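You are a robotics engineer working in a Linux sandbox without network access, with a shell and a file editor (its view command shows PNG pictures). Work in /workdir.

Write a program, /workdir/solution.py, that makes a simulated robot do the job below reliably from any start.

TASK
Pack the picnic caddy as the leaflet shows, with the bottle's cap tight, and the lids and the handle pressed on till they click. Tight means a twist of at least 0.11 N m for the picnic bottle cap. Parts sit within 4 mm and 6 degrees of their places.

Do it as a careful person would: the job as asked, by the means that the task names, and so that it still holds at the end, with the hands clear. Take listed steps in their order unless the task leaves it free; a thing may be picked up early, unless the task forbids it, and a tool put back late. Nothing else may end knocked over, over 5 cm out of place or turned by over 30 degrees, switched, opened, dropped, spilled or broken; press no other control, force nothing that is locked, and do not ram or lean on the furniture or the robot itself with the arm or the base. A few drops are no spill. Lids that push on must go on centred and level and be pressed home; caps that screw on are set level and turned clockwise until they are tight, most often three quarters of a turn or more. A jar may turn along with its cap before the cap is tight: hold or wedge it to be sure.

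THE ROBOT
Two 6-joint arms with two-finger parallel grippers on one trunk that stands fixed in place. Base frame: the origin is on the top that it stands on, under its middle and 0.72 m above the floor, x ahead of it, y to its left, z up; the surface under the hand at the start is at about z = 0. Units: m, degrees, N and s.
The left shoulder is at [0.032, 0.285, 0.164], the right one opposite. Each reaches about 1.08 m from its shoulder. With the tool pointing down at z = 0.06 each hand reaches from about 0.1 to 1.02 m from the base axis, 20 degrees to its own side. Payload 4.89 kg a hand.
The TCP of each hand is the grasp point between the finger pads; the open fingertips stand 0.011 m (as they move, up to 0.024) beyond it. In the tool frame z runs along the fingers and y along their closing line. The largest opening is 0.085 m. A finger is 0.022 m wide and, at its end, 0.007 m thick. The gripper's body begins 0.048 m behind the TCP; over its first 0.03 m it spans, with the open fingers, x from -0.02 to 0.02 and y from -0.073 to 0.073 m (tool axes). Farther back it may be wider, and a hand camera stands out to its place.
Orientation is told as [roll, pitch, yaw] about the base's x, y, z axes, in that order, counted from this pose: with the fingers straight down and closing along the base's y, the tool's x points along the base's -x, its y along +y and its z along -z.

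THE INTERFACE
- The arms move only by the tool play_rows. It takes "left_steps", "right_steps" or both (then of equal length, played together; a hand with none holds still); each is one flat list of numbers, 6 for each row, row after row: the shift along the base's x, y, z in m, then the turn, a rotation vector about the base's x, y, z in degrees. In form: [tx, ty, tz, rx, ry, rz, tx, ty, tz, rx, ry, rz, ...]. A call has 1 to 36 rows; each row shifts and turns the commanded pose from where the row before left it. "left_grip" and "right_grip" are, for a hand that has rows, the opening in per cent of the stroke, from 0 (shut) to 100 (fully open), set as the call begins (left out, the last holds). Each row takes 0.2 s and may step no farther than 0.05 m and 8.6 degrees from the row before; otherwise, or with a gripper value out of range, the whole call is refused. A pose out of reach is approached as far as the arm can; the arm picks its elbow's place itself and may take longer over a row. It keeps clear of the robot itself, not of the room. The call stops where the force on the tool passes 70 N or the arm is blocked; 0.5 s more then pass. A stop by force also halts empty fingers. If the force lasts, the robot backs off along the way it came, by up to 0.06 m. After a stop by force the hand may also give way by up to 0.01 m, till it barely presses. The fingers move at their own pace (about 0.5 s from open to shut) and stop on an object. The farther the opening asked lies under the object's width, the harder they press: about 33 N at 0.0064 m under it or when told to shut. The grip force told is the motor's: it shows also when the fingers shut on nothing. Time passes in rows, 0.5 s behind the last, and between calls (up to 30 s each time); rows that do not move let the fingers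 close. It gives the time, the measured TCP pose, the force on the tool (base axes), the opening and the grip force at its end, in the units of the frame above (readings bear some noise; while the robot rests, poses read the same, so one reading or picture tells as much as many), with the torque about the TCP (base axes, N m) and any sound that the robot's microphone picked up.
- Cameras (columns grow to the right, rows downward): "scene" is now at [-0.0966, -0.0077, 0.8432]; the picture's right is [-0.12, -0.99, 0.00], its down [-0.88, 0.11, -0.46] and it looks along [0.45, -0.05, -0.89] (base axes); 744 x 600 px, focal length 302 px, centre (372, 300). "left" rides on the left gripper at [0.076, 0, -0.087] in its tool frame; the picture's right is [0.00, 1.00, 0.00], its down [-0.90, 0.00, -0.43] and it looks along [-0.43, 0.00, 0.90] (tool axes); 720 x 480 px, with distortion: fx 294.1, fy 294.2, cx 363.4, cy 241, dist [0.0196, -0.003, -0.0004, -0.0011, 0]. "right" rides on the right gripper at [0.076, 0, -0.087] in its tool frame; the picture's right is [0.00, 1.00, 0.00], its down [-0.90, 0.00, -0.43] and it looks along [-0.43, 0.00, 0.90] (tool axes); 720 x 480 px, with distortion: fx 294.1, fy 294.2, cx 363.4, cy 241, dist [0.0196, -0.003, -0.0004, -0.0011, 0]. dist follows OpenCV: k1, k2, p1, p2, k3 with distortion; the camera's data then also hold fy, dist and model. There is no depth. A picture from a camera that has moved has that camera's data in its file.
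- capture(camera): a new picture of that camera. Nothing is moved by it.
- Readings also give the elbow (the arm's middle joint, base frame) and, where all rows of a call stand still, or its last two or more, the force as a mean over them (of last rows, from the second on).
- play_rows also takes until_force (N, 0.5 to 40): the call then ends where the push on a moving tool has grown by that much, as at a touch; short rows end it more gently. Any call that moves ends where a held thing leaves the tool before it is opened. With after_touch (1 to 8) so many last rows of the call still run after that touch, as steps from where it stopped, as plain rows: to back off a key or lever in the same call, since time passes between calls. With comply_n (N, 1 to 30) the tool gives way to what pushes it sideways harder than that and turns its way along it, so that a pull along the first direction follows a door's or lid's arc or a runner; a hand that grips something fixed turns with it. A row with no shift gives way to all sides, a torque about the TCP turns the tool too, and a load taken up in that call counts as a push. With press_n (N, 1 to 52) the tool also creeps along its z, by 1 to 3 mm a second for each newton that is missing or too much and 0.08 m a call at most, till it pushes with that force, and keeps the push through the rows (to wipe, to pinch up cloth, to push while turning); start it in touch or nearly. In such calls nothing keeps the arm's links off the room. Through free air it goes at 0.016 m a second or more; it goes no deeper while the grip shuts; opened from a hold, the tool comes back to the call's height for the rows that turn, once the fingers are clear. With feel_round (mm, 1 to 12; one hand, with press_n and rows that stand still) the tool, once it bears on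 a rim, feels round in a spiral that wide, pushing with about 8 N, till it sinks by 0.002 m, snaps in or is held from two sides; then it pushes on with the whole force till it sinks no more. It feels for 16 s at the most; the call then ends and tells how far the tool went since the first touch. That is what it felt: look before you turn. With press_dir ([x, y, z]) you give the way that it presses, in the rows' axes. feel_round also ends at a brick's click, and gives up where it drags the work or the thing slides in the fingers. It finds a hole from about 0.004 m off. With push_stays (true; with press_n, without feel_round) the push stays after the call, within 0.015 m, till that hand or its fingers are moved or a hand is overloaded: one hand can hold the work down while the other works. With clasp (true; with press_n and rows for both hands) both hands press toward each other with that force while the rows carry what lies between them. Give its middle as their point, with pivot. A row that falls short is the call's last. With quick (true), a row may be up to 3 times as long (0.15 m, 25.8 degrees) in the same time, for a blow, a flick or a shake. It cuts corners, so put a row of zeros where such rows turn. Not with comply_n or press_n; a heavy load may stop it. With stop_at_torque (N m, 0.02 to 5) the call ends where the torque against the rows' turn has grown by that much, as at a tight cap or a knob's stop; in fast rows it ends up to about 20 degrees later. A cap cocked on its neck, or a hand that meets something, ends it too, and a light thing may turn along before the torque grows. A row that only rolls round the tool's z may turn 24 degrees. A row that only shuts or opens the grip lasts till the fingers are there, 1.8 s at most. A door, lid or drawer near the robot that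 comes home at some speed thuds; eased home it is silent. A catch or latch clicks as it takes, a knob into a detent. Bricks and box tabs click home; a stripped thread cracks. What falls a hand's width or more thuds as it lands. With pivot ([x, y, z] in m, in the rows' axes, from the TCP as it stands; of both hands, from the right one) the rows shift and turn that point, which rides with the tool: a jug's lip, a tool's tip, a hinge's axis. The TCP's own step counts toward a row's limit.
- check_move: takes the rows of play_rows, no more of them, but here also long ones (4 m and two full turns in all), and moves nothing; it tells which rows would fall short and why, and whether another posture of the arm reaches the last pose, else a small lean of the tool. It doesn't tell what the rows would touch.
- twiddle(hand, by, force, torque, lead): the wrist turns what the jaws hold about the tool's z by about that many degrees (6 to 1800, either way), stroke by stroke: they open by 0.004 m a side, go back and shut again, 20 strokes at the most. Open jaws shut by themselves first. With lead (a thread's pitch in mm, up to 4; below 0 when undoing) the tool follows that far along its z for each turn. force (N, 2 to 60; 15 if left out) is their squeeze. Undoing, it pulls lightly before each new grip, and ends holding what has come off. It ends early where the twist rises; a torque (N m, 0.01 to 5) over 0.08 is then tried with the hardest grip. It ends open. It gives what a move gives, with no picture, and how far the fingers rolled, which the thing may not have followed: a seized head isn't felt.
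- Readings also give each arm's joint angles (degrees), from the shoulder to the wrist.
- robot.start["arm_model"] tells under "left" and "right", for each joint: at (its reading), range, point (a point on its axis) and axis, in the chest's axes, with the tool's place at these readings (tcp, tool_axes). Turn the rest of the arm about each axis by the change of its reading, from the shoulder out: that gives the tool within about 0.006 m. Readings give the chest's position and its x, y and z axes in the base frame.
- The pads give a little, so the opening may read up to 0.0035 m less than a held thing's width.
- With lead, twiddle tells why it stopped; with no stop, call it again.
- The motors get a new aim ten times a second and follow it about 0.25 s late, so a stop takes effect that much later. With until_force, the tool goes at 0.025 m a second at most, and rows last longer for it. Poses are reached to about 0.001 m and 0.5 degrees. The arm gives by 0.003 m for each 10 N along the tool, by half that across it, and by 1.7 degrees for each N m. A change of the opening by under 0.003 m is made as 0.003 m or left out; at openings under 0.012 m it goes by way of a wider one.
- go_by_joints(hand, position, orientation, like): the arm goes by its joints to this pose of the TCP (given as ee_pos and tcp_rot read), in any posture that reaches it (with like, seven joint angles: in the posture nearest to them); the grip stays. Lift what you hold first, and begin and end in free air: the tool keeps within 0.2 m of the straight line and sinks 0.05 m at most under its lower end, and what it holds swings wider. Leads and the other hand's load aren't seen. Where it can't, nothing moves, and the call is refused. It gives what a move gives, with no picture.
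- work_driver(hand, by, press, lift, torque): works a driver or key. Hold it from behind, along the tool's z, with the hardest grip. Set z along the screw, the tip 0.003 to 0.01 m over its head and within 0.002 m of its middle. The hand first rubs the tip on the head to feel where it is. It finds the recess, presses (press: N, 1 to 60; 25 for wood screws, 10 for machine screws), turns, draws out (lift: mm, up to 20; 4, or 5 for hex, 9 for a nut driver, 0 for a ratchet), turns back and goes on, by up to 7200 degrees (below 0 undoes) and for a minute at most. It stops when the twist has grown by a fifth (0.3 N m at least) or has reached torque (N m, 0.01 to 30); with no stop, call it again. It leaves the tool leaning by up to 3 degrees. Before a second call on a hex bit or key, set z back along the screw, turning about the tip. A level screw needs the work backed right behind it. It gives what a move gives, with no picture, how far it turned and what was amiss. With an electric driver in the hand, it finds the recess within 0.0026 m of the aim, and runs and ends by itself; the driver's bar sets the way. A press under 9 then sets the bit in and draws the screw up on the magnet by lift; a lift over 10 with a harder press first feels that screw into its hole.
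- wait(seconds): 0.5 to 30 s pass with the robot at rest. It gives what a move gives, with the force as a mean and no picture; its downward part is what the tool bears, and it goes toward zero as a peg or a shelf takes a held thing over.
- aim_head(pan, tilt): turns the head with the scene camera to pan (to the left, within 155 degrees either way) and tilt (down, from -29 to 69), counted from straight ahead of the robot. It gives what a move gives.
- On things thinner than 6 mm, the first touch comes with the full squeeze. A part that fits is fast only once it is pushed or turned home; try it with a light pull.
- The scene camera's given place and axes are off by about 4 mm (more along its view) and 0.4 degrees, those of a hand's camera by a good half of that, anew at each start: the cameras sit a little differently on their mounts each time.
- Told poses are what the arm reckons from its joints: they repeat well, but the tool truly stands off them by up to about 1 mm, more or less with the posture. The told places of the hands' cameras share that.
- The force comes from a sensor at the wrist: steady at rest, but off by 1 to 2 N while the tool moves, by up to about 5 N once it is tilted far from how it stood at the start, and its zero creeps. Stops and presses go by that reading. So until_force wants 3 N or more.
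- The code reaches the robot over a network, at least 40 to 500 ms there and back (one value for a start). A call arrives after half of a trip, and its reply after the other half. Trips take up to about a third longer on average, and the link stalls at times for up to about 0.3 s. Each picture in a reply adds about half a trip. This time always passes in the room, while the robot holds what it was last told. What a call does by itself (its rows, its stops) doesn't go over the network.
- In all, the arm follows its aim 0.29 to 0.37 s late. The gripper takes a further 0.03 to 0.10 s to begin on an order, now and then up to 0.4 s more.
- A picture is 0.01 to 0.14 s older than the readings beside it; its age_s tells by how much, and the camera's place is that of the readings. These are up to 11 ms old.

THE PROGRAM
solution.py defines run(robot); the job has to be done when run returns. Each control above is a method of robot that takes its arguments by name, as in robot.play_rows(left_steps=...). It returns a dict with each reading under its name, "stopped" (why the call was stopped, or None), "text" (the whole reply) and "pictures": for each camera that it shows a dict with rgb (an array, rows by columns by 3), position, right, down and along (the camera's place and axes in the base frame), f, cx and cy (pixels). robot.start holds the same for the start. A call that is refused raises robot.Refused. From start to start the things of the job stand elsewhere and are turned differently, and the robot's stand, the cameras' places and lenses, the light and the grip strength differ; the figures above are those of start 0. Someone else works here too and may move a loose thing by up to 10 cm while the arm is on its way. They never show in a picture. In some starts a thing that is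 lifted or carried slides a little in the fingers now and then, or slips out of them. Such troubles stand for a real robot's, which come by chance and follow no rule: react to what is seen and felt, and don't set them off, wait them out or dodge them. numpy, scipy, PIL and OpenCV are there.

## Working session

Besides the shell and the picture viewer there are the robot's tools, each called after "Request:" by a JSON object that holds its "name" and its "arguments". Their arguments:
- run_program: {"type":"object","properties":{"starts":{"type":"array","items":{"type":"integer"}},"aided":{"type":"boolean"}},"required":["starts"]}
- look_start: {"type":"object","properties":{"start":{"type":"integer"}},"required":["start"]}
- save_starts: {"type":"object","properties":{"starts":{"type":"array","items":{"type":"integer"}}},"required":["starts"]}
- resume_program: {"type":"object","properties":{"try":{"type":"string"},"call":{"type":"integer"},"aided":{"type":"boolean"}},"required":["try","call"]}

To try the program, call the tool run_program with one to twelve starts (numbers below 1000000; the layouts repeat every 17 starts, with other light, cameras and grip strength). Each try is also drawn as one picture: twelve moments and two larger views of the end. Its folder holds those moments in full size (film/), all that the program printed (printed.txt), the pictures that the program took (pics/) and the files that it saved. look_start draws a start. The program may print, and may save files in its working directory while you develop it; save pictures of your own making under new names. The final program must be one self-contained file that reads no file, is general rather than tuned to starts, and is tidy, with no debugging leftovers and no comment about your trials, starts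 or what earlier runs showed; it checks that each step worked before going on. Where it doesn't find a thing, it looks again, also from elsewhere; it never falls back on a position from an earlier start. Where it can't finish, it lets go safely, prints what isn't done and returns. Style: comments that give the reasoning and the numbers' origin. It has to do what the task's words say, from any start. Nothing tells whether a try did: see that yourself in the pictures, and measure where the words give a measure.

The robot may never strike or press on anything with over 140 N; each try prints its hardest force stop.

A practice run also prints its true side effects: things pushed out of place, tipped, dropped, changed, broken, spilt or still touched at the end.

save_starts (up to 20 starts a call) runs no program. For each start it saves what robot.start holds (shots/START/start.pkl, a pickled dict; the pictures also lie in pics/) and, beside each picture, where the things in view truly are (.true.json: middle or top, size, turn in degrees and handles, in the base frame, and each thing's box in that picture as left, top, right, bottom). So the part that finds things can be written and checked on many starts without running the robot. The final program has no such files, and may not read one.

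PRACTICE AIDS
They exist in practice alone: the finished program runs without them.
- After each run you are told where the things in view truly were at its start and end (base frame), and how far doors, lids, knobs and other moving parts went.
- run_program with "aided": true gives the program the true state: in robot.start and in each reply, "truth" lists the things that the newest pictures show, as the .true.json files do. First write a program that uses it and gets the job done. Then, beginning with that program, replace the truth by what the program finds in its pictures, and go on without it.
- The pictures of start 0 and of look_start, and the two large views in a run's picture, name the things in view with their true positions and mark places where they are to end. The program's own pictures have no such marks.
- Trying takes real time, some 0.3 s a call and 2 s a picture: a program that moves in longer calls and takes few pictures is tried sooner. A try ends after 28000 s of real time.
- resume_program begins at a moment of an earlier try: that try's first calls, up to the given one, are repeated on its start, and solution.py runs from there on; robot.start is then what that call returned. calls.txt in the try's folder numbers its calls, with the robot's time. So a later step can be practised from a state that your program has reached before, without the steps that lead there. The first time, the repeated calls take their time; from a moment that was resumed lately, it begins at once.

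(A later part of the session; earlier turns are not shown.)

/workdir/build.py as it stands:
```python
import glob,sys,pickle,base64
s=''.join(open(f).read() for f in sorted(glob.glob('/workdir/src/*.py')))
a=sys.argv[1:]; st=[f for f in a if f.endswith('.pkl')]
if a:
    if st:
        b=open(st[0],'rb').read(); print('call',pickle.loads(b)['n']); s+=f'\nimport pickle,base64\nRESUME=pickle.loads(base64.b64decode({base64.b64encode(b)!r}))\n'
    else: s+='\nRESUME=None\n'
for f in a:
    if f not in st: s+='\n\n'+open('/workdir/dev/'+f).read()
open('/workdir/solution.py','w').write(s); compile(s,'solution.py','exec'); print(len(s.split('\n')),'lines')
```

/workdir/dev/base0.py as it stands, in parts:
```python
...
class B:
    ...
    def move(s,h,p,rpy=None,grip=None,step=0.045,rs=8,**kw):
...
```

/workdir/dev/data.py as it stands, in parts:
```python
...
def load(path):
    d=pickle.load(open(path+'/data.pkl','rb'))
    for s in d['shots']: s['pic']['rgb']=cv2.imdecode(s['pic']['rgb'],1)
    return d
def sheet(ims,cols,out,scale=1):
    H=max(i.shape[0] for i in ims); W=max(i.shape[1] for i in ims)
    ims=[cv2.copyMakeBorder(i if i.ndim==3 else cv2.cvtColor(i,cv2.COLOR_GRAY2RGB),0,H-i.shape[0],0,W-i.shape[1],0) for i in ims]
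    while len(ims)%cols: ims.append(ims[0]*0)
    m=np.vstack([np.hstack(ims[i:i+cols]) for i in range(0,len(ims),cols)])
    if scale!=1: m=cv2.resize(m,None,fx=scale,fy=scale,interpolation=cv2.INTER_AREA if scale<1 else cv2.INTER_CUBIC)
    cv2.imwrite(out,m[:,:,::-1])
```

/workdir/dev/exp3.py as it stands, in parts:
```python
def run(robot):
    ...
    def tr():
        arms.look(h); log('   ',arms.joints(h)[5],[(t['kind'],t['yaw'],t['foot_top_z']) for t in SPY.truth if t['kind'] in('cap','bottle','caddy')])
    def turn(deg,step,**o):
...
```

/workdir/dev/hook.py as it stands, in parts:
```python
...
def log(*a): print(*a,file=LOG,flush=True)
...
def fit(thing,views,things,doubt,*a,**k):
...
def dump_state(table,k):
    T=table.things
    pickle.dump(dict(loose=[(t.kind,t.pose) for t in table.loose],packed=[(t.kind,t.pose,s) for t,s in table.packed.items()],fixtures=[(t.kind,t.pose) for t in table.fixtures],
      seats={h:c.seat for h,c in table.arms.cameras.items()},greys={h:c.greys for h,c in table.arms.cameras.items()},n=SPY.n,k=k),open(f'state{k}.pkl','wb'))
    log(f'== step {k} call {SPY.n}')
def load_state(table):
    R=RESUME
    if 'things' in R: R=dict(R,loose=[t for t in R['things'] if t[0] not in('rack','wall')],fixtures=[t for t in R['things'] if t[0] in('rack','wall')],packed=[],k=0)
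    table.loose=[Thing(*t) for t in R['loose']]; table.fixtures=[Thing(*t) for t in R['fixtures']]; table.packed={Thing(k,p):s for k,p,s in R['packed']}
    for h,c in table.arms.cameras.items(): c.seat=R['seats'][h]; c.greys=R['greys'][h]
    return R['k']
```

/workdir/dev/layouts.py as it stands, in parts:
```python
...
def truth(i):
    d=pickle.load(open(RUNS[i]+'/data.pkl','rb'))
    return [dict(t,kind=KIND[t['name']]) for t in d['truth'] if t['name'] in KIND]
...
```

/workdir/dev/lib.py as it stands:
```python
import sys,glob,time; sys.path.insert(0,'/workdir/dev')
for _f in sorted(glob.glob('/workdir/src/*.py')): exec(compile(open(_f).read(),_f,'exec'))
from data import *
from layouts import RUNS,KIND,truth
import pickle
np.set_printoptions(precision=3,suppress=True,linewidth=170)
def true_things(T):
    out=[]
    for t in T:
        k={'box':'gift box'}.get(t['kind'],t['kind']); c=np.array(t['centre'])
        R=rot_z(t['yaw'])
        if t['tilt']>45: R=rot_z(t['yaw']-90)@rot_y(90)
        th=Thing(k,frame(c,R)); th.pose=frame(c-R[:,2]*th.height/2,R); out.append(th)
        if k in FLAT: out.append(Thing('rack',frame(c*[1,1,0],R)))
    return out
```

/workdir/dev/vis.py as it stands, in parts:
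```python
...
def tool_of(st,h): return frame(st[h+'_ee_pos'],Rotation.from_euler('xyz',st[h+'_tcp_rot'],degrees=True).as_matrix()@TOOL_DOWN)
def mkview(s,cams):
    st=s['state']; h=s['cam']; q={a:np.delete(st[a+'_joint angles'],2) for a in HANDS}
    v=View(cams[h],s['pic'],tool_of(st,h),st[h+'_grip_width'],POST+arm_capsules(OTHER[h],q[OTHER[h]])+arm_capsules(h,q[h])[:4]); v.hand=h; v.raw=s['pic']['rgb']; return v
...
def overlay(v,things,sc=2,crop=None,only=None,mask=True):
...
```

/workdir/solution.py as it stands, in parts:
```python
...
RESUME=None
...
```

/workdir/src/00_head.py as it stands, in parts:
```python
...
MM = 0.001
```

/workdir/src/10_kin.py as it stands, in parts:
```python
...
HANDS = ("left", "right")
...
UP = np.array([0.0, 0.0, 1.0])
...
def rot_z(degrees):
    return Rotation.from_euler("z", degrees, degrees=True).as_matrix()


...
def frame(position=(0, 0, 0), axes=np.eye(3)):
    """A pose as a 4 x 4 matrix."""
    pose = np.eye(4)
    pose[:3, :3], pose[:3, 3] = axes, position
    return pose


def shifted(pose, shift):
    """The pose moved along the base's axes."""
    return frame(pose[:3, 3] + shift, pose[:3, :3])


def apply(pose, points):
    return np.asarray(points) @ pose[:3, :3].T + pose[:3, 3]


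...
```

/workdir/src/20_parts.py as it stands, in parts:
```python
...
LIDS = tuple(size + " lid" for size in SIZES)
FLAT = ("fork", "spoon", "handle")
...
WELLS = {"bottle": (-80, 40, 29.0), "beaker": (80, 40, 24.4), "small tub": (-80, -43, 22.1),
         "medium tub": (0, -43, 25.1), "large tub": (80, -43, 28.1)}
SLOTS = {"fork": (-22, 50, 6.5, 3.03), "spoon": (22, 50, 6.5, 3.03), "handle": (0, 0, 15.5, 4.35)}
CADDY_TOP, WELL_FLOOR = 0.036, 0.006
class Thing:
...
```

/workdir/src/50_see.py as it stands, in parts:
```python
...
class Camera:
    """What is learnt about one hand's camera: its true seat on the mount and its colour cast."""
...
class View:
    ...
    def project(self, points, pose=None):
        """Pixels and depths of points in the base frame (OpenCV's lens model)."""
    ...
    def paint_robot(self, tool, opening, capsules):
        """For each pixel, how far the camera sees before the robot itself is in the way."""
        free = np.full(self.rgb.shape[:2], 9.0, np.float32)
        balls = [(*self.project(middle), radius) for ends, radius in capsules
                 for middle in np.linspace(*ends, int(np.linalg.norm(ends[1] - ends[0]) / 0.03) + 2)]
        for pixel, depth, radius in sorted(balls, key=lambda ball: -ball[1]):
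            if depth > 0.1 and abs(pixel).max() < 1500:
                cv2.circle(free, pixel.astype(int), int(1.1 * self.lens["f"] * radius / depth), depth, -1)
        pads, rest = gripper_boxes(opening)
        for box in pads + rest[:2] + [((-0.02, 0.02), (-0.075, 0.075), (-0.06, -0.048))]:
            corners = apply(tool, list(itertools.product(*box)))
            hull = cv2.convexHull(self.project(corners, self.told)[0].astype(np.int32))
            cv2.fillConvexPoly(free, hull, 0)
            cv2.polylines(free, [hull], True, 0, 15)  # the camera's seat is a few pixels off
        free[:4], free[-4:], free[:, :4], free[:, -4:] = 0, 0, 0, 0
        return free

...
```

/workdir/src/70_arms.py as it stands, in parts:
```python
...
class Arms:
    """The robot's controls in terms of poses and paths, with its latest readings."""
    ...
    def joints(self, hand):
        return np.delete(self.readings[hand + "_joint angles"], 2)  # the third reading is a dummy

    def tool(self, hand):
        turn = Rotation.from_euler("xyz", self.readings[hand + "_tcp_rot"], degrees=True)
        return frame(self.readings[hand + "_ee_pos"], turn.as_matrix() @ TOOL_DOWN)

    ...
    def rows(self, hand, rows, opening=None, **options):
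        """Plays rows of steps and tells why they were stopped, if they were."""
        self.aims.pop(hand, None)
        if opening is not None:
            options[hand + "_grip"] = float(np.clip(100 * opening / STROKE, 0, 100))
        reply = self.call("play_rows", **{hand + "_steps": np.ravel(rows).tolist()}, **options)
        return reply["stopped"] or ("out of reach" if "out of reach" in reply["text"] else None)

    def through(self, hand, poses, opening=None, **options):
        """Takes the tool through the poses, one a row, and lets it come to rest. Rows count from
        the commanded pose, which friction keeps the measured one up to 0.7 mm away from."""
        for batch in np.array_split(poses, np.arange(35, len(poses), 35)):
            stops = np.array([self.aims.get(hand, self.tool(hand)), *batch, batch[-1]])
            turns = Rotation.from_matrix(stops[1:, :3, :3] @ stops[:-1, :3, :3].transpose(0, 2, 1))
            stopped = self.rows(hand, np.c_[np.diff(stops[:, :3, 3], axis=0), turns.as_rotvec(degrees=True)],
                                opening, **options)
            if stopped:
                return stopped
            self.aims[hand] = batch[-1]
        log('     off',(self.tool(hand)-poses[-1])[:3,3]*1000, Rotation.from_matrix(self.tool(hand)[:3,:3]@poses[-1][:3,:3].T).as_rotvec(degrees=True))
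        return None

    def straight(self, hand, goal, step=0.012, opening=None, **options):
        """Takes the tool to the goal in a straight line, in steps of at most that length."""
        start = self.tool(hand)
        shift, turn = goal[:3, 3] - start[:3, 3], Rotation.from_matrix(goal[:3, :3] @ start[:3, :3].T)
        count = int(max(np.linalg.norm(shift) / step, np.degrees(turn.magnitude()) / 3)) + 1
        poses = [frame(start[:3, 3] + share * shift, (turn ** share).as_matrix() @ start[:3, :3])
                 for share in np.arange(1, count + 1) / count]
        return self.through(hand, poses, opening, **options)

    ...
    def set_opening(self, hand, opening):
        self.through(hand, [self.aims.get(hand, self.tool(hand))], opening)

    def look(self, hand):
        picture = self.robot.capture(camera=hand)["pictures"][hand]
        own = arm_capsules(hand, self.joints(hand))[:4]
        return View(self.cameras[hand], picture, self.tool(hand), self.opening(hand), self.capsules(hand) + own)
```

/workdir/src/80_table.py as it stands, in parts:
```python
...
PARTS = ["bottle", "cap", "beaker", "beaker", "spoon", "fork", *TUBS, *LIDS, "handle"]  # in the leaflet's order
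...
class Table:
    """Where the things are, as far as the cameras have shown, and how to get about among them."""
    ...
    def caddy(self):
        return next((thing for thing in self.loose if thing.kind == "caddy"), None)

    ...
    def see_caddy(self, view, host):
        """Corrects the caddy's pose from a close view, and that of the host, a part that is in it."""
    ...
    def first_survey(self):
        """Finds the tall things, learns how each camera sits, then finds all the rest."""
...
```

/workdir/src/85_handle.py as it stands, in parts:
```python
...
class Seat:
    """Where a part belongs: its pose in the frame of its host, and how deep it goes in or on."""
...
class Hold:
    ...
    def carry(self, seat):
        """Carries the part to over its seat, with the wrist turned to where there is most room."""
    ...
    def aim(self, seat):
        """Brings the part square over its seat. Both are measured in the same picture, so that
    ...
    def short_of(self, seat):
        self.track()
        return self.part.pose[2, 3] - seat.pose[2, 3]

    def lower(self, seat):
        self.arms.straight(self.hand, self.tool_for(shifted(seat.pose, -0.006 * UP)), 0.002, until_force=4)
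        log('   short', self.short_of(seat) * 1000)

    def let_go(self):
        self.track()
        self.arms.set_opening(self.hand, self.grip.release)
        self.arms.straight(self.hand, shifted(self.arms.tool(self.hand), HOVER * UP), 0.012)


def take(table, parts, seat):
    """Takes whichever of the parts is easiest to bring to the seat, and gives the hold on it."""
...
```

```bash
cd /workdir
python - <<'E'
p='/workdir/src/70_arms.py'; s=open(p).read()
a=s.index('    def through('); b=s.index('    def straight(')
s=s[:a]+'''    def through(self, hand, poses, opening=None, **options):
        """Takes the tool through the poses, one a row, and lets it come to rest. Rows count from
        the commanded pose, which friction keeps the measured one up to 0.7 mm away from."""
        for batch in np.array_split(poses, np.arange(35, len(poses), 35)):
            stops = np.array([self.aims.get(hand, self.tool(hand)), *batch, batch[-1]])
            turns = Rotation.from_matrix(stops[1:, :3, :3] @ stops[:-1, :3, :3].transpose(0, 2, 1))
            stopped = self.rows(hand, np.c_[np.diff(stops[:, :3, 3], axis=0), turns.as_rotvec(degrees=True)],
                                opening, **options)
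            if stopped:
                return stopped
            # The commanded pose is not told, and stops and presses shift it. So the reckoning of
            # it is drawn toward the measured pose after each move long enough to break friction.
            miss = (self.tool(hand) - stops[-1])[:3, 3]
            moved = np.linalg.norm((stops[-1] - stops[0])[:3, 3]) > 0.004
            self.aims[hand] = shifted(stops[-1], miss * (1 if np.linalg.norm(miss) > 0.002 else 0.5 * moved))
        log('     off',miss*1000)
        return None

'''+s[b:]
s=s.replace('''    def look(self, hand):''','''    def press(self, hand, force, rows, **options):
        """Plays rows while pushing straight down. The push works by a commanded pose that lies
        deeper than the tool, by the told 0.3 mm a newton; it stays there for the next move."""
        stopped = self.rows(hand, rows, press_n=force, press_dir=[0, 0, -1], **options)
        if not stopped:
            self.aims[hand] = shifted(self.tool(hand), -0.0003 * force * UP)
        return stopped

    def look(self, hand):''')
open(p,'w').write(s)
p='/workdir/src/50_see.py'; s=open(p).read()
s=s.replace('''            hull = cv2.convexHull(self.project(corners, self.told)[0].astype(np.int32))
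            cv2.fillConvexPoly(free, hull, 0)
            cv2.polylines(free, [hull], True, 0, 15)  # the camera's seat is a few pixels off
''','''            hull = cv2.convexHull(self.project(corners)[0].astype(np.int32))
            cv2.fillConvexPoly(free, hull, 0)
            cv2.polylines(free, [hull], True, 0, 7)  # a few pixels for what the boxes are off by
''')
open(p,'w').write(s)
E
cat > dev/exp2.py <<'E'
def seat_for(table,kind):
    packed={p.kind:p for p in table.packed}
    if kind=='cap': return Seat(packed['bottle'],frame(0.154*UP),0.012)
    if kind in LIDS:
        tub=packed[kind.replace('lid','tub')]; return Seat(tub,frame((tub.height-0.008)*UP),0.008)
    if kind in packed: return Seat(packed[kind],frame(0.038*UP),0.030)
    x,y=(WELLS.get(kind) or SLOTS[kind])[:2]
    return Seat(table.caddy,frame([x*MM,y*MM,WELL_FLOOR]),CADDY_TOP-WELL_FLOOR)
def tr(arms,h,*kinds):
    arms.look(h); log('   ',[(t['kind'],t['centre'],t['yaw'],t['tilt'],t['foot_top_z']) for t in SPY.truth if t['kind'] in kinds])
def screw(arms,h):
    for stroke in range(8):
        while arms.joints(h)[5]<150:
            n=int(min((160-arms.joints(h)[5])/5,20))
            s=arms.press(h,20,[[0,0,0,0,0,-5]]*n+[[0]*6],stop_at_torque=0.15); tr(arms,h,'cap','bottle')
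            if s: log(s); return
        P=arms.tool(h); arms.set_opening(h,0.055); arms.straight(h,shifted(P,0.003*UP))
        n=int((arms.joints(h)[5]+160)/20)
        arms.through(h,[shifted(P,0.003*UP)@frame(axes=rot_z(-20*(i+1))) for i in range(n)])
        arms.straight(h,P@frame(axes=rot_z(-20*n))); arms.set_opening(h,0.03)
def run(robot):
    arms=Arms(robot); table=Table(arms); k0=0
    if RESUME: k0=load_state(table)
    else: table.first_survey()
    for k,kind in enumerate(PARTS):
        if k<k0: continue
        dump_state(table,k); log('==',kind); SPY.tag=kind
        seat=seat_for(table,kind)
        hold=take(table,[p for p in table.loose if p.kind==kind],seat); h=hold.hand
        hold.carry(seat); hold.aim(seat); hold.lower(seat); tr(arms,h,kind)
        if kind=='cap':
            screw(arms,h); hold.width=0
        if kind in LIDS or kind=='handle':
            for f in (10,20,30,40):
                arms.press(h,f,np.zeros((6,6))); log('   short',hold.short_of(seat)*1000); tr(arms,h,kind)
        hold.let_go()
        part=hold.part; table.loose.remove(part); part.pose=seat.pose; table.packed[part]=np.linalg.inv(table.caddy.pose)@part.pose
        v=arms.look(h); table.see_caddy(v,table.caddy); fit(part,[v],table.things,[2,2,2,1,1,0 if part.is_round else 2])
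    dump_state(table,13)
E
python build.py exp2.py hook.py runs/010_start15/state1.pkl
```

```text
call 60
1445 lines
```

Request:
{"name": "resume_program", "arguments": {"try": "010_start15", "call": 60, "aided": true}}

```text
start 15: the program crashed; ended at 184 s after 20 calls; force stops 0; side effects: none; picture: runs/013_start15/film.png
truly, at the start (base frame, m): picnic caddy middle [0.289, -0.136, 0.018], turned 130.0 degrees; small picnic tub middle [0.539, 0.343, 0.025], turned -175.0 degrees; medium picnic tub middle [0.401, 0.171, 0.03], turned 78.0 degrees; large picnic tub middle [0.328, 0.285, 0.035], turned 73.0 degrees; picnic bottle middle [0.506, -0.055, 0.083], turned 129.0 degrees; picnic beaker middle [0.509, -0.165, 0.034], turned -69.0 degrees; picnic beaker middle [0.42, 0.071, 0.034], turned -176.0 degrees; picnic fork middle [0.282, -0.406, 0.074], turned -90.0 degrees; picnic spoon middle [0.278, -0.354, 0.073], turned -90.0 degrees; small tub lid middle [0.243, 0.208, 0.007], turned 174.0 degrees; medium tub lid middle [0.177, 0.095, 0.007], turned -136.0 degrees; large tub lid middle [0.234, 0.442, 0.007], turned 142.0 degrees; picnic bottle cap middle [0.35, -0.497, 0.011], turned -112.0 degrees; caddy handle middle [0.42, -0.4, 0.108], turned -90.0 degrees; leaflet middle [0.685, 0.234, 0.133], turned -89.0 degrees; picnic gift box middle [0.71, -0.55, 0.105], turned -86.0 degrees
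truly, at the end (base frame, m): picnic caddy middle [0.289, -0.136, 0.018], turned 130.0 degrees; small picnic tub middle [0.539, 0.343, 0.025], turned -175.0 degrees; medium picnic tub middle [0.401, 0.171, 0.03], turned 78.0 degrees; large picnic tub middle [0.328, 0.285, 0.035], turned 73.0 degrees; picnic bottle middle [0.311, -0.222, 0.089], turned 148.0 degrees; picnic beaker middle [0.509, -0.165, 0.034], turned -69.0 degrees; picnic beaker middle [0.42, 0.071, 0.034], turned -176.0 degrees; picnic fork middle [0.282, -0.406, 0.074], turned -90.0 degrees; picnic spoon middle [0.278, -0.354, 0.073], turned -90.0 degrees; small tub lid middle [0.243, 0.208, 0.007], turned 174.0 degrees; medium tub lid middle [0.177, 0.095, 0.007], turned -136.0 degrees; large tub lid middle [0.234, 0.442, 0.007], turned 142.0 degrees; picnic bottle cap middle [0.311, -0.222, 0.169], turned 97.0 degrees; caddy handle middle [0.42, -0.4, 0.108], turned -90.0 degrees
calls 80 shots 6 sim 184s real 35s
Traceback (most recent call last):
  File "solution.py", line 1430, in run
    try: _run(SPY)
         ~~~~^^^^^
  File "solution.py", line 1381, in run
    screw(arms,h); hold.width=0
    ~~~~~^^^^^^^^
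  File "solution.py", line 1368, in screw
    arms.through(h,[shifted(P,0.003*UP)@frame(axes=rot_z(-20*(i+1))) for i in range(n)])
    ~~~~~~~~~~~~^^^^^^^^^^^^^^^^^^^^^^^^^^^^^^^^^^^^^^^^^^^^^^^^^^^^^^^^^^^^^^^^^^^^^^^^
  File "solution.py", line 1015, in through
    stopped = self.rows(hand, np.c_[np.diff(stops[:, :3, 3], axis=0), turns.as_rotvec(degrees=True)],
  File "solution.py", line 1006, in rows
    reply = self.call("play_rows", **{hand + "_steps": np.ravel(rows).tolist()}, **options)
  File "solution.py", line 984, in call
    self.readings = getattr(self.robot, control)(**arguments)
                    ~~~~~~~~~~~~~~~~~~~~~~~~~~~~^^^^^^^^^^^^^
  File "solution.py", line 1400, in f
    s.n+=1; r=getattr(s.r,name)(**a)
              ~~~~~~~~~~~~~~~~~^^^^^
Refused: row 1 steps farther than a row can; nothing moved
```

```bash
cd /workdir && W=200 ./lg | grep -v "capture\| off \|n=2 {right_grip\|n=2 {left_grip" | sed 's/ T=\[[^]]*\]//' | awk '/^#/ && !/until_force: 4|press_n|STOP/ {next} {print}'
```

```text
== step 1 call 60
== cap
 plan right lean 0 cost 1.66
 fit cap d=[0.68 -0.39 0.] r=[0. 0. 0.] share=0.85 n=62 err=[-0.9 -0.1 -0.5]
 fit cap d=[0.04 -0.09 0.] r=[0. 0. 0.] share=0.84 n=62 err=[-0.9 -0.1 -0.5]
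 fit cap d=[-1.19 -0.97 -0.03] r=[0.02 -0.17 -0.] share=0.82 n=38 err=[0. -0.2 -1.]
 fit cap d=[-1.17 -0.96 -0.03] r=[0. -0.01 -0.] share=0.81 n=38 err=[0. -0.2 -1.]
 fit caddy d=[-0.31 -0.54 0.16] r=[0. 0. -0.06] share=0.93 n=215 err=[-0.4 0.1 0.]
 fit bottle d=[-0.22 -0.56 0.01] r=[0.18 -0.1 -0.] share=0.42 n=57 err=[1.1 -0.7 0.1]
#72 t=173 r n=17 {until_force: 4} p=[309.9 -221.9 186.9] F=[-0.4 -0.1 1.] w=40.9/32 STOP stopped in row 16 (right hand): the force on the tool change 
 short -1.1274399825547954
 [(cap, [0.31, -0.222, 0.171], -118.0, 0, [0.16, 0.181])]
#74 t=178 r n=21 {press_n: 20, press_dir: [0, 0, -1], stop_at_torque: 0.15} p=[310.7 -221.4 185.9] F=[-3.5 -0.6 22.3] w=40.9/31 
 [(bottle, [0.311, -0.222, 0.089], 148.0, 0, [0.006, 0.172]), (cap, [0.311, -0.221, 0.17], 142.0, 0, [0.159, 0.18])]
#76 t=181 r n=10 {press_n: 20, press_dir: [0, 0, -1], stop_at_torque: 0.15} p=[310.3 -221.8 185.5] F=[-1.6 1.2 18.7] w=40.9/31 
 [(bottle, [0.311, -0.222, 0.089], 148.0, 0, [0.006, 0.172]), (cap, [0.311, -0.222, 0.169], 97.0, 0, [0.159, 0.18])]
```

```bash
cd /workdir && python - <<'E'
p='dev/exp2.py'; s=open(p).read()
s=s.replace("arms.through(h,[shifted(P,0.003*UP)@frame(axes=rot_z(-20*(i+1))) for i in range(n)])","arms.rows(h,[[0,0,0,0,0,20]]*n+[[0]*6])")
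open(p,'w').write(s)
E
python build.py exp2.py hook.py runs/010_start15/state1.pkl
cat > lgs <<'E'
#!/bin/bash
W=${W:-200} ./lg $1 | grep -v "capture\| off " | sed 's/ T=\[[^]]*\]//; s/press_dir: \[0, 0, -1\],*//; s/STOP stopped in//; s/(\(right\|left\) hand): the force on the tool change//' | awk '/^#/ && !/until_force: 4|press_n| row |sound/ {next} {print}'
E
chmod +x lgs
```

```text
call 60
1445 lines
```

Request:
{"name": "resume_program", "arguments": {"try": "010_start15", "call": 60, "aided": true}}

```text
start 15: the program crashed; ended at 404 s after 125 calls; force stops 0; side effects: none; picture: runs/014_start15/film.png
truly, at the start (base frame, m): picnic caddy middle [0.289, -0.136, 0.018], turned 130.0 degrees; small picnic tub middle [0.539, 0.343, 0.025], turned -175.0 degrees; medium picnic tub middle [0.401, 0.171, 0.03], turned 78.0 degrees; large picnic tub middle [0.328, 0.285, 0.035], turned 73.0 degrees; picnic bottle middle [0.506, -0.055, 0.083], turned 129.0 degrees; picnic beaker middle [0.509, -0.165, 0.034], turned -69.0 degrees; picnic beaker middle [0.42, 0.071, 0.034], turned -176.0 degrees; picnic fork middle [0.282, -0.406, 0.074], turned -90.0 degrees; picnic spoon middle [0.278, -0.354, 0.073], turned -90.0 degrees; small tub lid middle [0.243, 0.208, 0.007], turned 174.0 degrees; medium tub lid middle [0.177, 0.095, 0.007], turned -136.0 degrees; large tub lid middle [0.234, 0.442, 0.007], turned 142.0 degrees; picnic bottle cap middle [0.35, -0.497, 0.011], turned -112.0 degrees; caddy handle middle [0.42, -0.4, 0.108], turned -90.0 degrees; leaflet middle [0.685, 0.234, 0.133], turned -89.0 degrees; picnic gift box middle [0.71, -0.55, 0.105], turned -86.0 degrees
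truly, at the end (base frame, m): picnic caddy middle [0.289, -0.135, 0.018], turned 130.0 degrees; small picnic tub middle [0.41, -0.121, 0.025], turned 162.0 degrees; medium picnic tub middle [0.401, 0.171, 0.03], turned 78.0 degrees; large picnic tub middle [0.328, 0.285, 0.035], turned 73.0 degrees; picnic bottle middle [0.311, -0.222, 0.089], turned 142.0 degrees; picnic beaker middle [0.205, -0.1, 0.04], turned -39.0 degrees; picnic beaker middle [0.206, -0.1, 0.077], turned -176.0 degrees; picnic fork middle [0.264, -0.184, 0.075], turned 130.0 degrees; picnic spoon middle [0.204, -0.231, 0.003], turned 44.0 degrees; small tub lid middle [0.243, 0.208, 0.007], turned 174.0 degrees; medium tub lid middle [0.177, 0.095, 0.007], turned -136.0 degrees; picnic bottle cap middle [0.311, -0.222, 0.165], turned -128.0 degrees; caddy handle middle [0.42, -0.4, 0.108], turned -90.0 degrees; leaflet middle [0.685, 0.234, 0.133], turned -89.0 degrees
calls 185 shots 37 sim 404s real 227s
Traceback (most recent call last):
  File "solution.py", line 1430, in run
    try: _run(SPY)
         ~~~~^^^^^
  File "solution.py", line 1379, in run
    hold.carry(seat); hold.aim(seat); hold.lower(seat); tr(arms,h,kind)
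    ~~~~~~~~~~^^^^^^
  File "solution.py", line 1280, in carry
    if not any(self.table.go(self.hand, joints[i], self.part) for i in np.argsort(costs)[:5] if np.isfinite(costs[i])):
           ~~~^^^^^^^^^^^^^^^^^^^^^^^^^^^^^^^^^^^^^^^^^^^^^^^^^^^^^^^^^^^^^^^^^^^^^^^^^^^^^^^^^^^^^^^^^^^^^^^^^^^^^^^^
  File "solution.py", line 1280, in <genexpr>
    if not any(self.table.go(self.hand, joints[i], self.part) for i in np.argsort(costs)[:5] if np.isfinite(costs[i])):
               ~~~~~~~~~~~~~^^^^^^^^^^^^^^^^^^^^^^^^^^^^^^^^^
  File "solution.py", line 1123, in go
    self.arms.follow(sweep, path)
    ~~~~~~~~~~~~~~~~^^^^^^^^^^^^^
  File "solution.py", line 1053, in follow
    raise Setback(f"the {sweep.hand} arm was stopped on its way: {stopped}")
<run_path>.Setback: the left arm was stopped on its way: stopped in row 16 (left hand): the held thing left the tool; the commanded pose is now the measured one
```

```bash
cd /workdir && ./lgs | tail -n +10
```

```text
#72 t=171 r n=16 {until_force: 4} p=[311.5 -222.2 199.9] F=[-0.3 0.2 0.6] w=40.9/33  row 8 d 
 short 11.93057326098701
 [(cap, [0.312, -0.222, 0.183], -112.0, 0, [0.172, 0.193])]
#74 t=177 r n=21 {press_n: 20,  stop_at_torque: 0.15} p=[311.5 -221.2 186.8] F=[-4.5 0.8 20.4] w=40.9/32 
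 [(bottle, [0.311, -0.221, 0.089], 146.0, 1, [0.006, 0.173]), (cap, [0.312, -0.222, 0.17], 148.0, 1, [0.159, 0.181])]
#76 t=180 r n=10 {press_n: 20,  stop_at_torque: 0.15} p=[311.4 -221.7 186.2] F=[-2.3 1.5 19.3] w=40.9/32 
 [(bottle, [0.311, -0.221, 0.089], 146.0, 0, [0.006, 0.172]), (cap, [0.311, -0.222, 0.169], 103.0, 0, [0.159, 0.18])]
#83 t=194 r n=21 {press_n: 20,  stop_at_torque: 0.15} p=[310.9 -221.4 185.2] F=[-4.5 -1.7 19.3] w=40.9/39 
 [(bottle, [0.311, -0.221, 0.089], 145.0, 1, [0.006, 0.173]), (cap, [0.312, -0.22, 0.169], 3.0, 1, [0.158, 0.18])]
#85 t=199 r n=21 {press_n: 20,  stop_at_torque: 0.15} p=[311.3 -221.3 184.5] F=[-4.4 -0.1 18.9] w=40.9/39 
 [(bottle, [0.311, -0.222, 0.089], 144.0, 1, [0.006, 0.173]), (cap, [0.312, -0.222, 0.168], -97.0, 1, [0.157, 0.179])]
#87 t=204 r n=21 {press_n: 20,  stop_at_torque: 0.15} p=[311.9 -221.2 183.2] F=[-1.6 0.6 20.4] w=40.9/40 
 [(bottle, [0.311, -0.222, 0.089], 143.0, 0, [0.006, 0.172]), (cap, [0.311, -0.222, 0.167], 163.0, 0, [0.156, 0.177])]
#94 t=220 r n=21 {press_n: 20,  stop_at_torque: 0.15} p=[311.8 -221.4 182.8] F=[-5.6 -0.9 22.2] w=40.3/41 
 [(bottle, [0.312, -0.221, 0.089], 142.0, 1, [0.006, 0.172]), (cap, [0.312, -0.221, 0.166], 63.0, 0, [0.155, 0.177])]
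#96 t=225 r n=21 {press_n: 20,  stop_at_torque: 0.15} p=[311.6 -221.2 182.] F=[-4.6 -0.6 19.] w=40.3/40 
 [(bottle, [0.312, -0.222, 0.089], 142.0, 0, [0.006, 0.172]), (cap, [0.312, -0.221, 0.165], -37.0, 0, [0.155, 0.176])]
#98 t=230 r n=21 {press_n: 20,  stop_at_torque: 0.15} p=[311.8 -221.1 181.4] F=[-0.8 -0.1 1.7] w=40.3/40  row 19 (right hand): the torque gre
 [(bottle, [0.312, -0.222, 0.089], 142.0, 0, [0.006, 0.172]), (cap, [0.312, -0.221, 0.165], -129.0, 0, [0.154, 0.175])]
stopped in row 19 (right hand): the torque grew by the amount asked; the commanded pose is now the measured one
 fit caddy d=[0.47 0.54 -0.28] r=[0. 0. 0.01] share=0.95 n=220 err=[-1.2 -0.9 -0.2]
 fit cap d=[-0.73 -1.61 -3.11] r=[-0.71 -0.14 -0.] share=0.63 n=62 err=[0.2 -0.1 2.2]
== step 2 call 102
== beaker
 plan right lean 0 cost 0.97
 fit beaker d=[-0.05 -0.29 0.] r=[0. 0. 0.] share=0.90 n=106 err=[-1.5 -1.1 0.]
 fit beaker d=[0.18 0.06 0.] r=[0. 0. 0.] share=0.87 n=106 err=[-1.3 -1. 0.]
 fit beaker d=[-0.45 -0.27 0.36] r=[0.03 0.03 -0.] share=0.74 n=76 err=[-0.9 -0.9 -0.9]
 fit beaker d=[-0.32 -0.26 0.21] r=[0. 0.05 -0.] share=0.73 n=76 err=[-0.8 -0.8 -0.7]
 fit caddy d=[-0.18 0.08 0.13] r=[0. 0. -0.02] share=0.85 n=176 err=[-1.1 -1.1 -0.1]
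#114 t=258 r n=26 {until_force: 4} p=[205.4 -101. 72.1] F=[-0.2 0.2 0.3] w=54.1/28  row 25  
 short -0.23946368091650772
 [(beaker, [0.206, -0.1, 0.04], -39.0, 0, [0.006, 0.074]), (beaker, [0.42, 0.071, 0.034], -176.0, 0, [0.0, 0.068])]
 fit caddy d=[-0.03 -0.07 -0.06] r=[0. 0. 0.02] share=0.87 n=171 err=[-1. -1.1 -0.1]
 fit beaker d=[0.4 1.01 -0.68] r=[-0.16 -0.08 0.] share=0.85 n=98 err=[-0.2 -1. -0.8]
== step 3 call 118
== beaker
 plan right lean 0 cost 1.03
 fit beaker d=[0.29 0.45 0.] r=[0. 0. 0.] share=0.90 n=106 err=[-0.9 -0. 0.]
 fit beaker d=[-0.23 -0. 0.] r=[0. 0. 0.] share=0.92 n=106 err=[-1.1 -0. 0.]
 fit beaker d=[-0.45 0.35 0.53] r=[-0.09 -0.19 -0.] share=0.83 n=76 err=[-1.9 -0.5 -0.4]
 fit beaker d=[-0.05 0.32 0.2] r=[-0.01 0.02 -0.] share=0.80 n=76 err=[-1.5 -0.5 -0.1]
 fit caddy d=[0.34 -0.01 0.04] r=[0. 0. -0.04] share=0.94 n=114 err=[-1.3 -0.8 -0.1]
 fit beaker d=[0.75 0.76 0.02] r=[-0.21 0.17 -0.] share=0.67 n=60 err=[-0.4 -0.3 -0.1]
#131 t=293 r n=25 {until_force: 4} p=[205. -99.7 109.3] F=[-0.2 0. 1.1] w=54.1/27  row 24  
 short -1.327087022574551
 [(beaker, [0.205, -0.1, 0.04], -39.0, 0, [0.006, 0.074]), (beaker, [0.206, -0.1, 0.077], -176.0, 0, [0.043, 0.111])]
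 fit caddy d=[0.1 -0.14 -0.04] r=[0. 0. 0.] share=0.95 n=114 err=[-1.2 -0.6 -0.1]
 fit beaker d=[-0.12 -0.45 -1.57] r=[-0.01 -0.06 0.] share=0.85 n=98 err=[-1.1 0.1 -0.7]
== step 4 call 135
== spoon
 plan right lean 0 cost 0.76
 fit spoon d=[-0.03 0.05 0.05] r=[0.01 0.89 4.14] share=0.76 n=41 err=[-1.2 -0. -0.]
 fit spoon d=[0.34 4.04 0.] r=[-0.27 0.13 1.64] share=0.78 n=41 err=[-0.9 4. -0.]
 fit spoon d=[-0.05 2.07 -0.] r=[-0.12 0.01 0.48] share=0.68 n=42 err=[-0.9 6.1 -0.]
 fit spoon d=[-0.24 0.73 -0.] r=[-0.04 -0.05 -0.12] share=0.68 n=42 err=[-1.2 6.8 -0.]
 fit spoon d=[-4.75 0.78 -0.21] r=[-0.16 -3.53 -0.] share=0.64 n=32 err=[0.9 -1.1 0.5]
 fit spoon d=[-0.03 0.69 0.] r=[-0.01 0. 0.01] share=0.36 n=33 err=[4. -4.6 0.3]
 fit caddy d=[-0.26 -0.09 -0.18] r=[0. 0. -0.01] share=0.94 n=159 err=[-1. -0.8 -0.3]
#153 t=334 r n=25 {until_force: 4} p=[236.5 -151.3 167.] F=[-0.7 0.4 0.1] w=5.6/39  row 8 d 
 short 30.31932355085504
 [(spoon, [0.232, -0.146, 0.104], 129.0, 1, [0.036, 0.173])]
 fit caddy d=[0.05 0.04 -0.01] r=[0. 0. 0.02] share=0.97 n=160 err=[-1. -0.8 -0.3]
 fit spoon d=[-0.03 0.04 -0.] r=[-0.02 -0.01 -0.] share=0.07 n=40 err=[31.5 79.8 70.7]
== step 5 call 157
== fork
 plan right lean 0 cost 0.81
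 fit fork d=[-0.21 1.5 -0.03] r=[-0.04 0.8 1.76] share=0.60 n=51 err=[-0.5 1.5 -0.6]
 fit fork d=[-0.08 -0.15 -0.] r=[0.01 0.07 0.68] share=0.65 n=51 err=[-0.6 1.3 -0.6]
 fit fork d=[-1.77 0.31 -0.] r=[-0.07 -1.09 0.] share=0.36 n=28 err=[-0.6 1.1 -0.7]
 fit fork d=[-0.31 0.28 0.] r=[-0.01 -0. 0.01] share=0.37 n=26 err=[0.4 -0. -0.7]
 fit caddy d=[-0.14 -0.45 0.07] r=[0. 0. 0.] share=0.93 n=123 err=[-0.6 -0.6 -0.3]
#171 t=376 r n=26 {until_force: 4} p=[265.1 -184.4 138.2] F=[-0.5 0.1 0.8] w=4.0/37  row 24  
 short -0.04784634276157416
 [(fork, [0.265, -0.184, 0.075], 130.0, 1, [0.006, 0.143])]
 fit caddy d=[0.17 0.47 0.09] r=[0. 0. -0.03] share=0.95 n=131 err=[-1.1 -0.8 -0.2]
 fit fork d=[-0.48 -0.1 -0.21] r=[0.15 -0.17 0.05] share=0.21 n=35 err=[0.2 -1.1 -0.9]
== step 6 call 175
== small tub
 plan left lean 0 cost 2.5
 fit small tub d=[-0.37 -0.64 0.] r=[0. 0. 0.] share=0.71 n=70 err=[-1.4 -1.1 0.]
 fit small tub d=[0.1 0.07 0.] r=[0. 0. 0.] share=0.69 n=70 err=[-1.3 -1.1 0.]
#185 t=404 l n=21 p=[430.4 -107.4 151.8] F=[-0.6 0.2 -0.1] w=33.7/0  row 16 (left hand): the held thing left the tool; {heard: thud} 
```

```bash
cd /workdir
cat > dev/show.py <<'E'
# show.py run idx[:fit] ... : crops round the fitted thing with outline before(cyan)/after(magenta)
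from vis import *
def crop_fit(s,k=None,sc=3,w=480,h=480,plain=False,at=None):
    cams={x:Camera() for x in HANDS}
    if 'seat' in s: cams[s['cam']].seat=s['seat']
    v=mkview(s,cams); F=s.get('fits',[]); T=[Thing(f['kind'],f['after']) for f in (F if k is None else [F[i] for i in k])]
    allT=T+[Thing(kk,p) for kk,p in s.get('things',[]) if kk not in [t.kind for t in T]]
    c=(T[0].middle if at is None else apply(T[0].pose,at*UP)) if T else apply(tool_of(s['state'],s['cam']),[0,0,0.06])
    return overlay(v,allT,sc,(c,w,h),only=[Thing('wall',np.eye(4))] if plain or not T else T,mask=False)
if __name__=='__main__':
    d=load(glob.glob('/workdir/runs/'+sys.argv[1]+'*')[0])['shots']
    if len(sys.argv)==2: print([(i,s['tag'],len(s.get('fits',[]))) for i,s in enumerate(d)])
    else:
        ims=[]
        for a in sys.argv[2:]:
            i,*k=a.split(':'); ims.append(crop_fit(d[int(i)],[int(x) for x in k[0].split(',')] if k and k[0] else None,plain=len(k)>1))
        sheet(ims,min(len(ims),3),'/tmp/a.png')
E
export OMP_NUM_THREADS=1; python dev/show.py 014; ./lg 014 | head -24 | grep fit; ./lg 014 | tail -9
```

```text
[(0, 'cap', 1), (1, 'cap', 1), (2, 'cap', 4), (3, 'cap', 0), (4, 'cap', 0), (5, 'cap', 0), (6, 'cap', 0), (7, 'cap', 0), (8, 'cap', 0), (9, 'cap', 0), (10, 'cap', 0), (11, 'cap', 0), (12, 'cap', 2), (13, 'beaker', 1), (14, 'beaker', 1), (15, 'beaker', 3), (16, 'beaker', 0), (17, 'beaker', 2), (18, 'beaker', 1), (19, 'beaker', 1), (20, 'beaker', 4), (21, 'beaker', 0), (22, 'beaker', 2), (23, 'spoon', 1), (24, 'spoon', 1), (25, 'spoon', 1), (26, 'spoon', 1), (27, 'spoon', 3), (28, 'spoon', 0), (29, 'spoon', 2), (30, 'fork', 1), (31, 'fork', 1), (32, 'fork', 3), (33, 'fork', 0), (34, 'fork', 2), (35, 'small tub', 1), (36, 'small tub', 1)]
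 fit cap d=[0.62 -0.18 0.] r=[0. 0. 0.] share=0.85 n=62 err=[-1. 0.1 -0.5]
 fit cap d=[0.03 -0.19 0.] r=[0. 0. 0.] share=0.84 n=62 err=[-0.9 -0. -0.5]
 fit cap d=[-1. -0.97 1.21] r=[-0. -0.37 -0.] share=0.87 n=39 err=[0.3 -0.6 -1.4]
 fit cap d=[-0.04 -0.78 0.08] r=[-0. 0.02 0.] share=0.68 n=38 err=[-0.7 -0.4 -0.3]
#181 capture left shot36
 fit small tub d=[0.1 0.07 0.] r=[0. 0. 0.] share=0.69 n=70 err=[-1.3 -1.1 0.]
#182 t=396 l n=9 {until_force: 6, left_grip: 75.294} p=[538.4 342.3 58.7] F=[-0.9 0.4 0.4] T=[-0.08 -0.15 0.] w=64.4/0 
 off [0.69 0.36 0.06]
#183 t=397 l n=2 {left_grip: 40.0} p=[538.4 342.2 58.8] F=[-0.5 0.5 0.7] T=[-0.1 -0.12 -0.01] w=41.6/28 
 off [0.35 0.08 0.13]
#184 t=400 l n=8 p=[538.2 341.9 114.1] F=[-0.4 0.2 -0.6] T=[-0.04 -0.09 -0.03] w=41.6/28 
 off [-0.2 -0.3 0.3]
#185 t=404 l n=21 p=[430.4 -107.4 151.8] F=[-0.6 0.2 -0.1] T=[-0.02 -0.11 -0.02] w=33.7/0 STOP stopped in row 16 (left hand): the held thing left the tool; {heard: thud} 
```

```bash
cd /workdir && export OMP_NUM_THREADS=1; python dev/show.py 014 23:0 26:0 27:0,2 30:0 32:0,2 2:0,3
```

```text
(no output)
```

View /tmp/a.png

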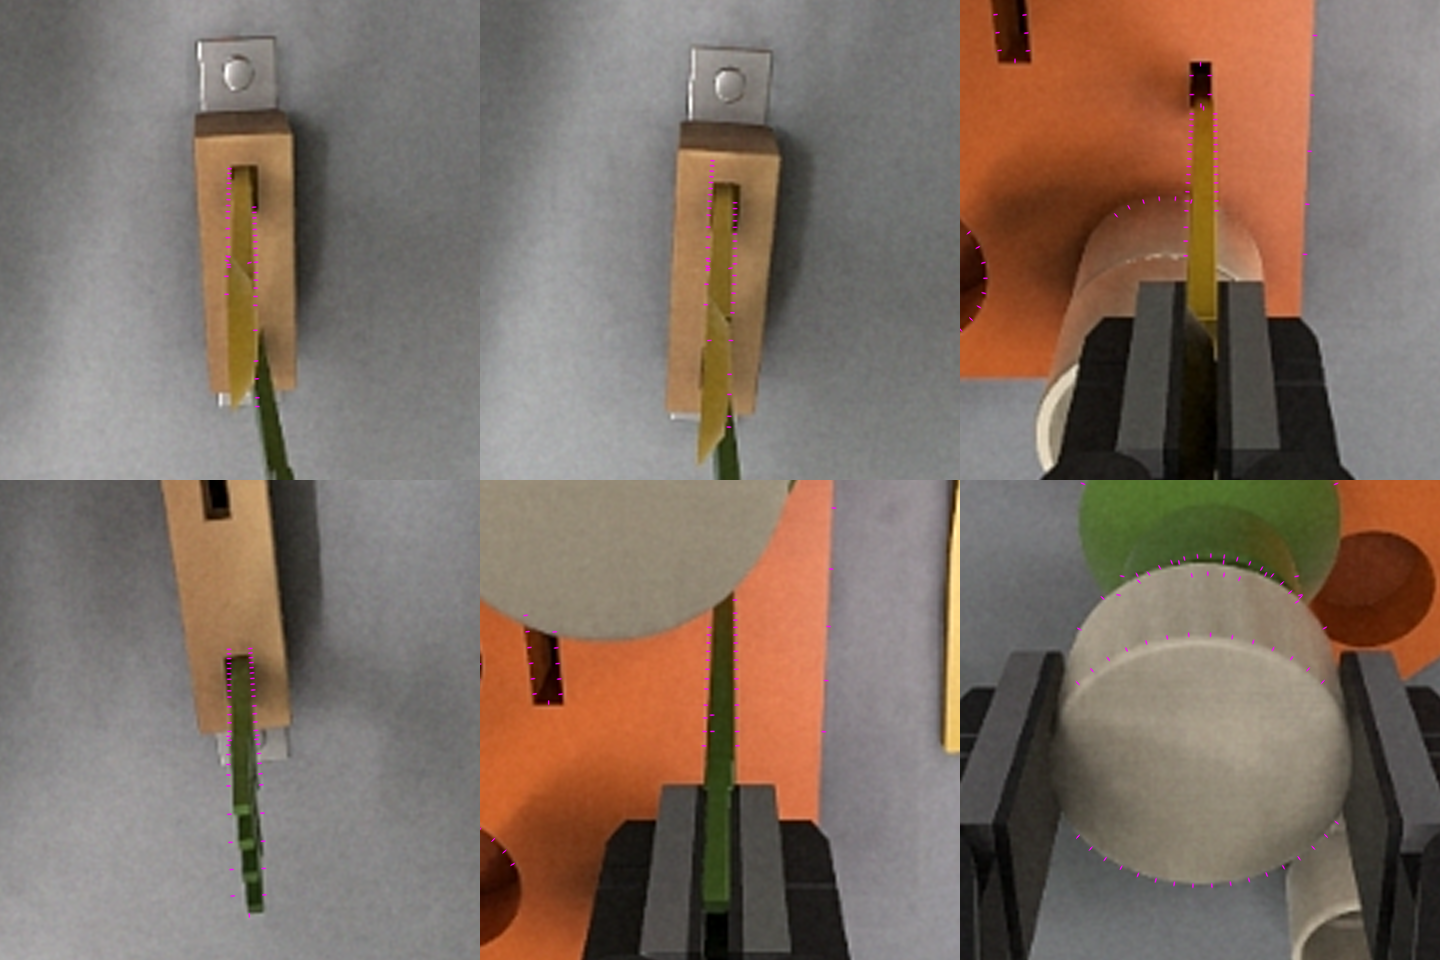

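```bash
cd /workdir && export OMP_NUM_THREADS=1; cat > /tmp/q.py <<'E'
import sys; sys.path.insert(0,'dev')
from vis import *
d=load('runs/007_start1'); S=d['shots']; cams={h:Camera() for h in HANDS}
V=[mkview(s,cams) for s in S[:14]]
T=true_things(truth(1)); C=[t for t in T if t.kind=='caddy'][0]
for h in HANDS:
    own=[v for v in V[:4] if v.hand==h]
    if own: C.pose,s,n=fit(C,own,T,[3,3,0,0,0,1],(8,5,3,2,1.5,1.5),calibrate=True); print(h,s,n)
ims=[]
for k,idx in (('handle',(6,7)),('spoon',(8,9))):
    t=[t for t in T if t.kind==k][0]
    for i in idx: ims.append(overlay(V[i],T,3,(t.middle+[0,-0.025*(k=='spoon'),0.01],760,640),only=[x for x in T if x.kind in FLAT],mask=False))
sheet(ims,2,'/tmp/a.png')
E
python /tmp/q.py
```

```text
right 0.9428059917883381 779
```

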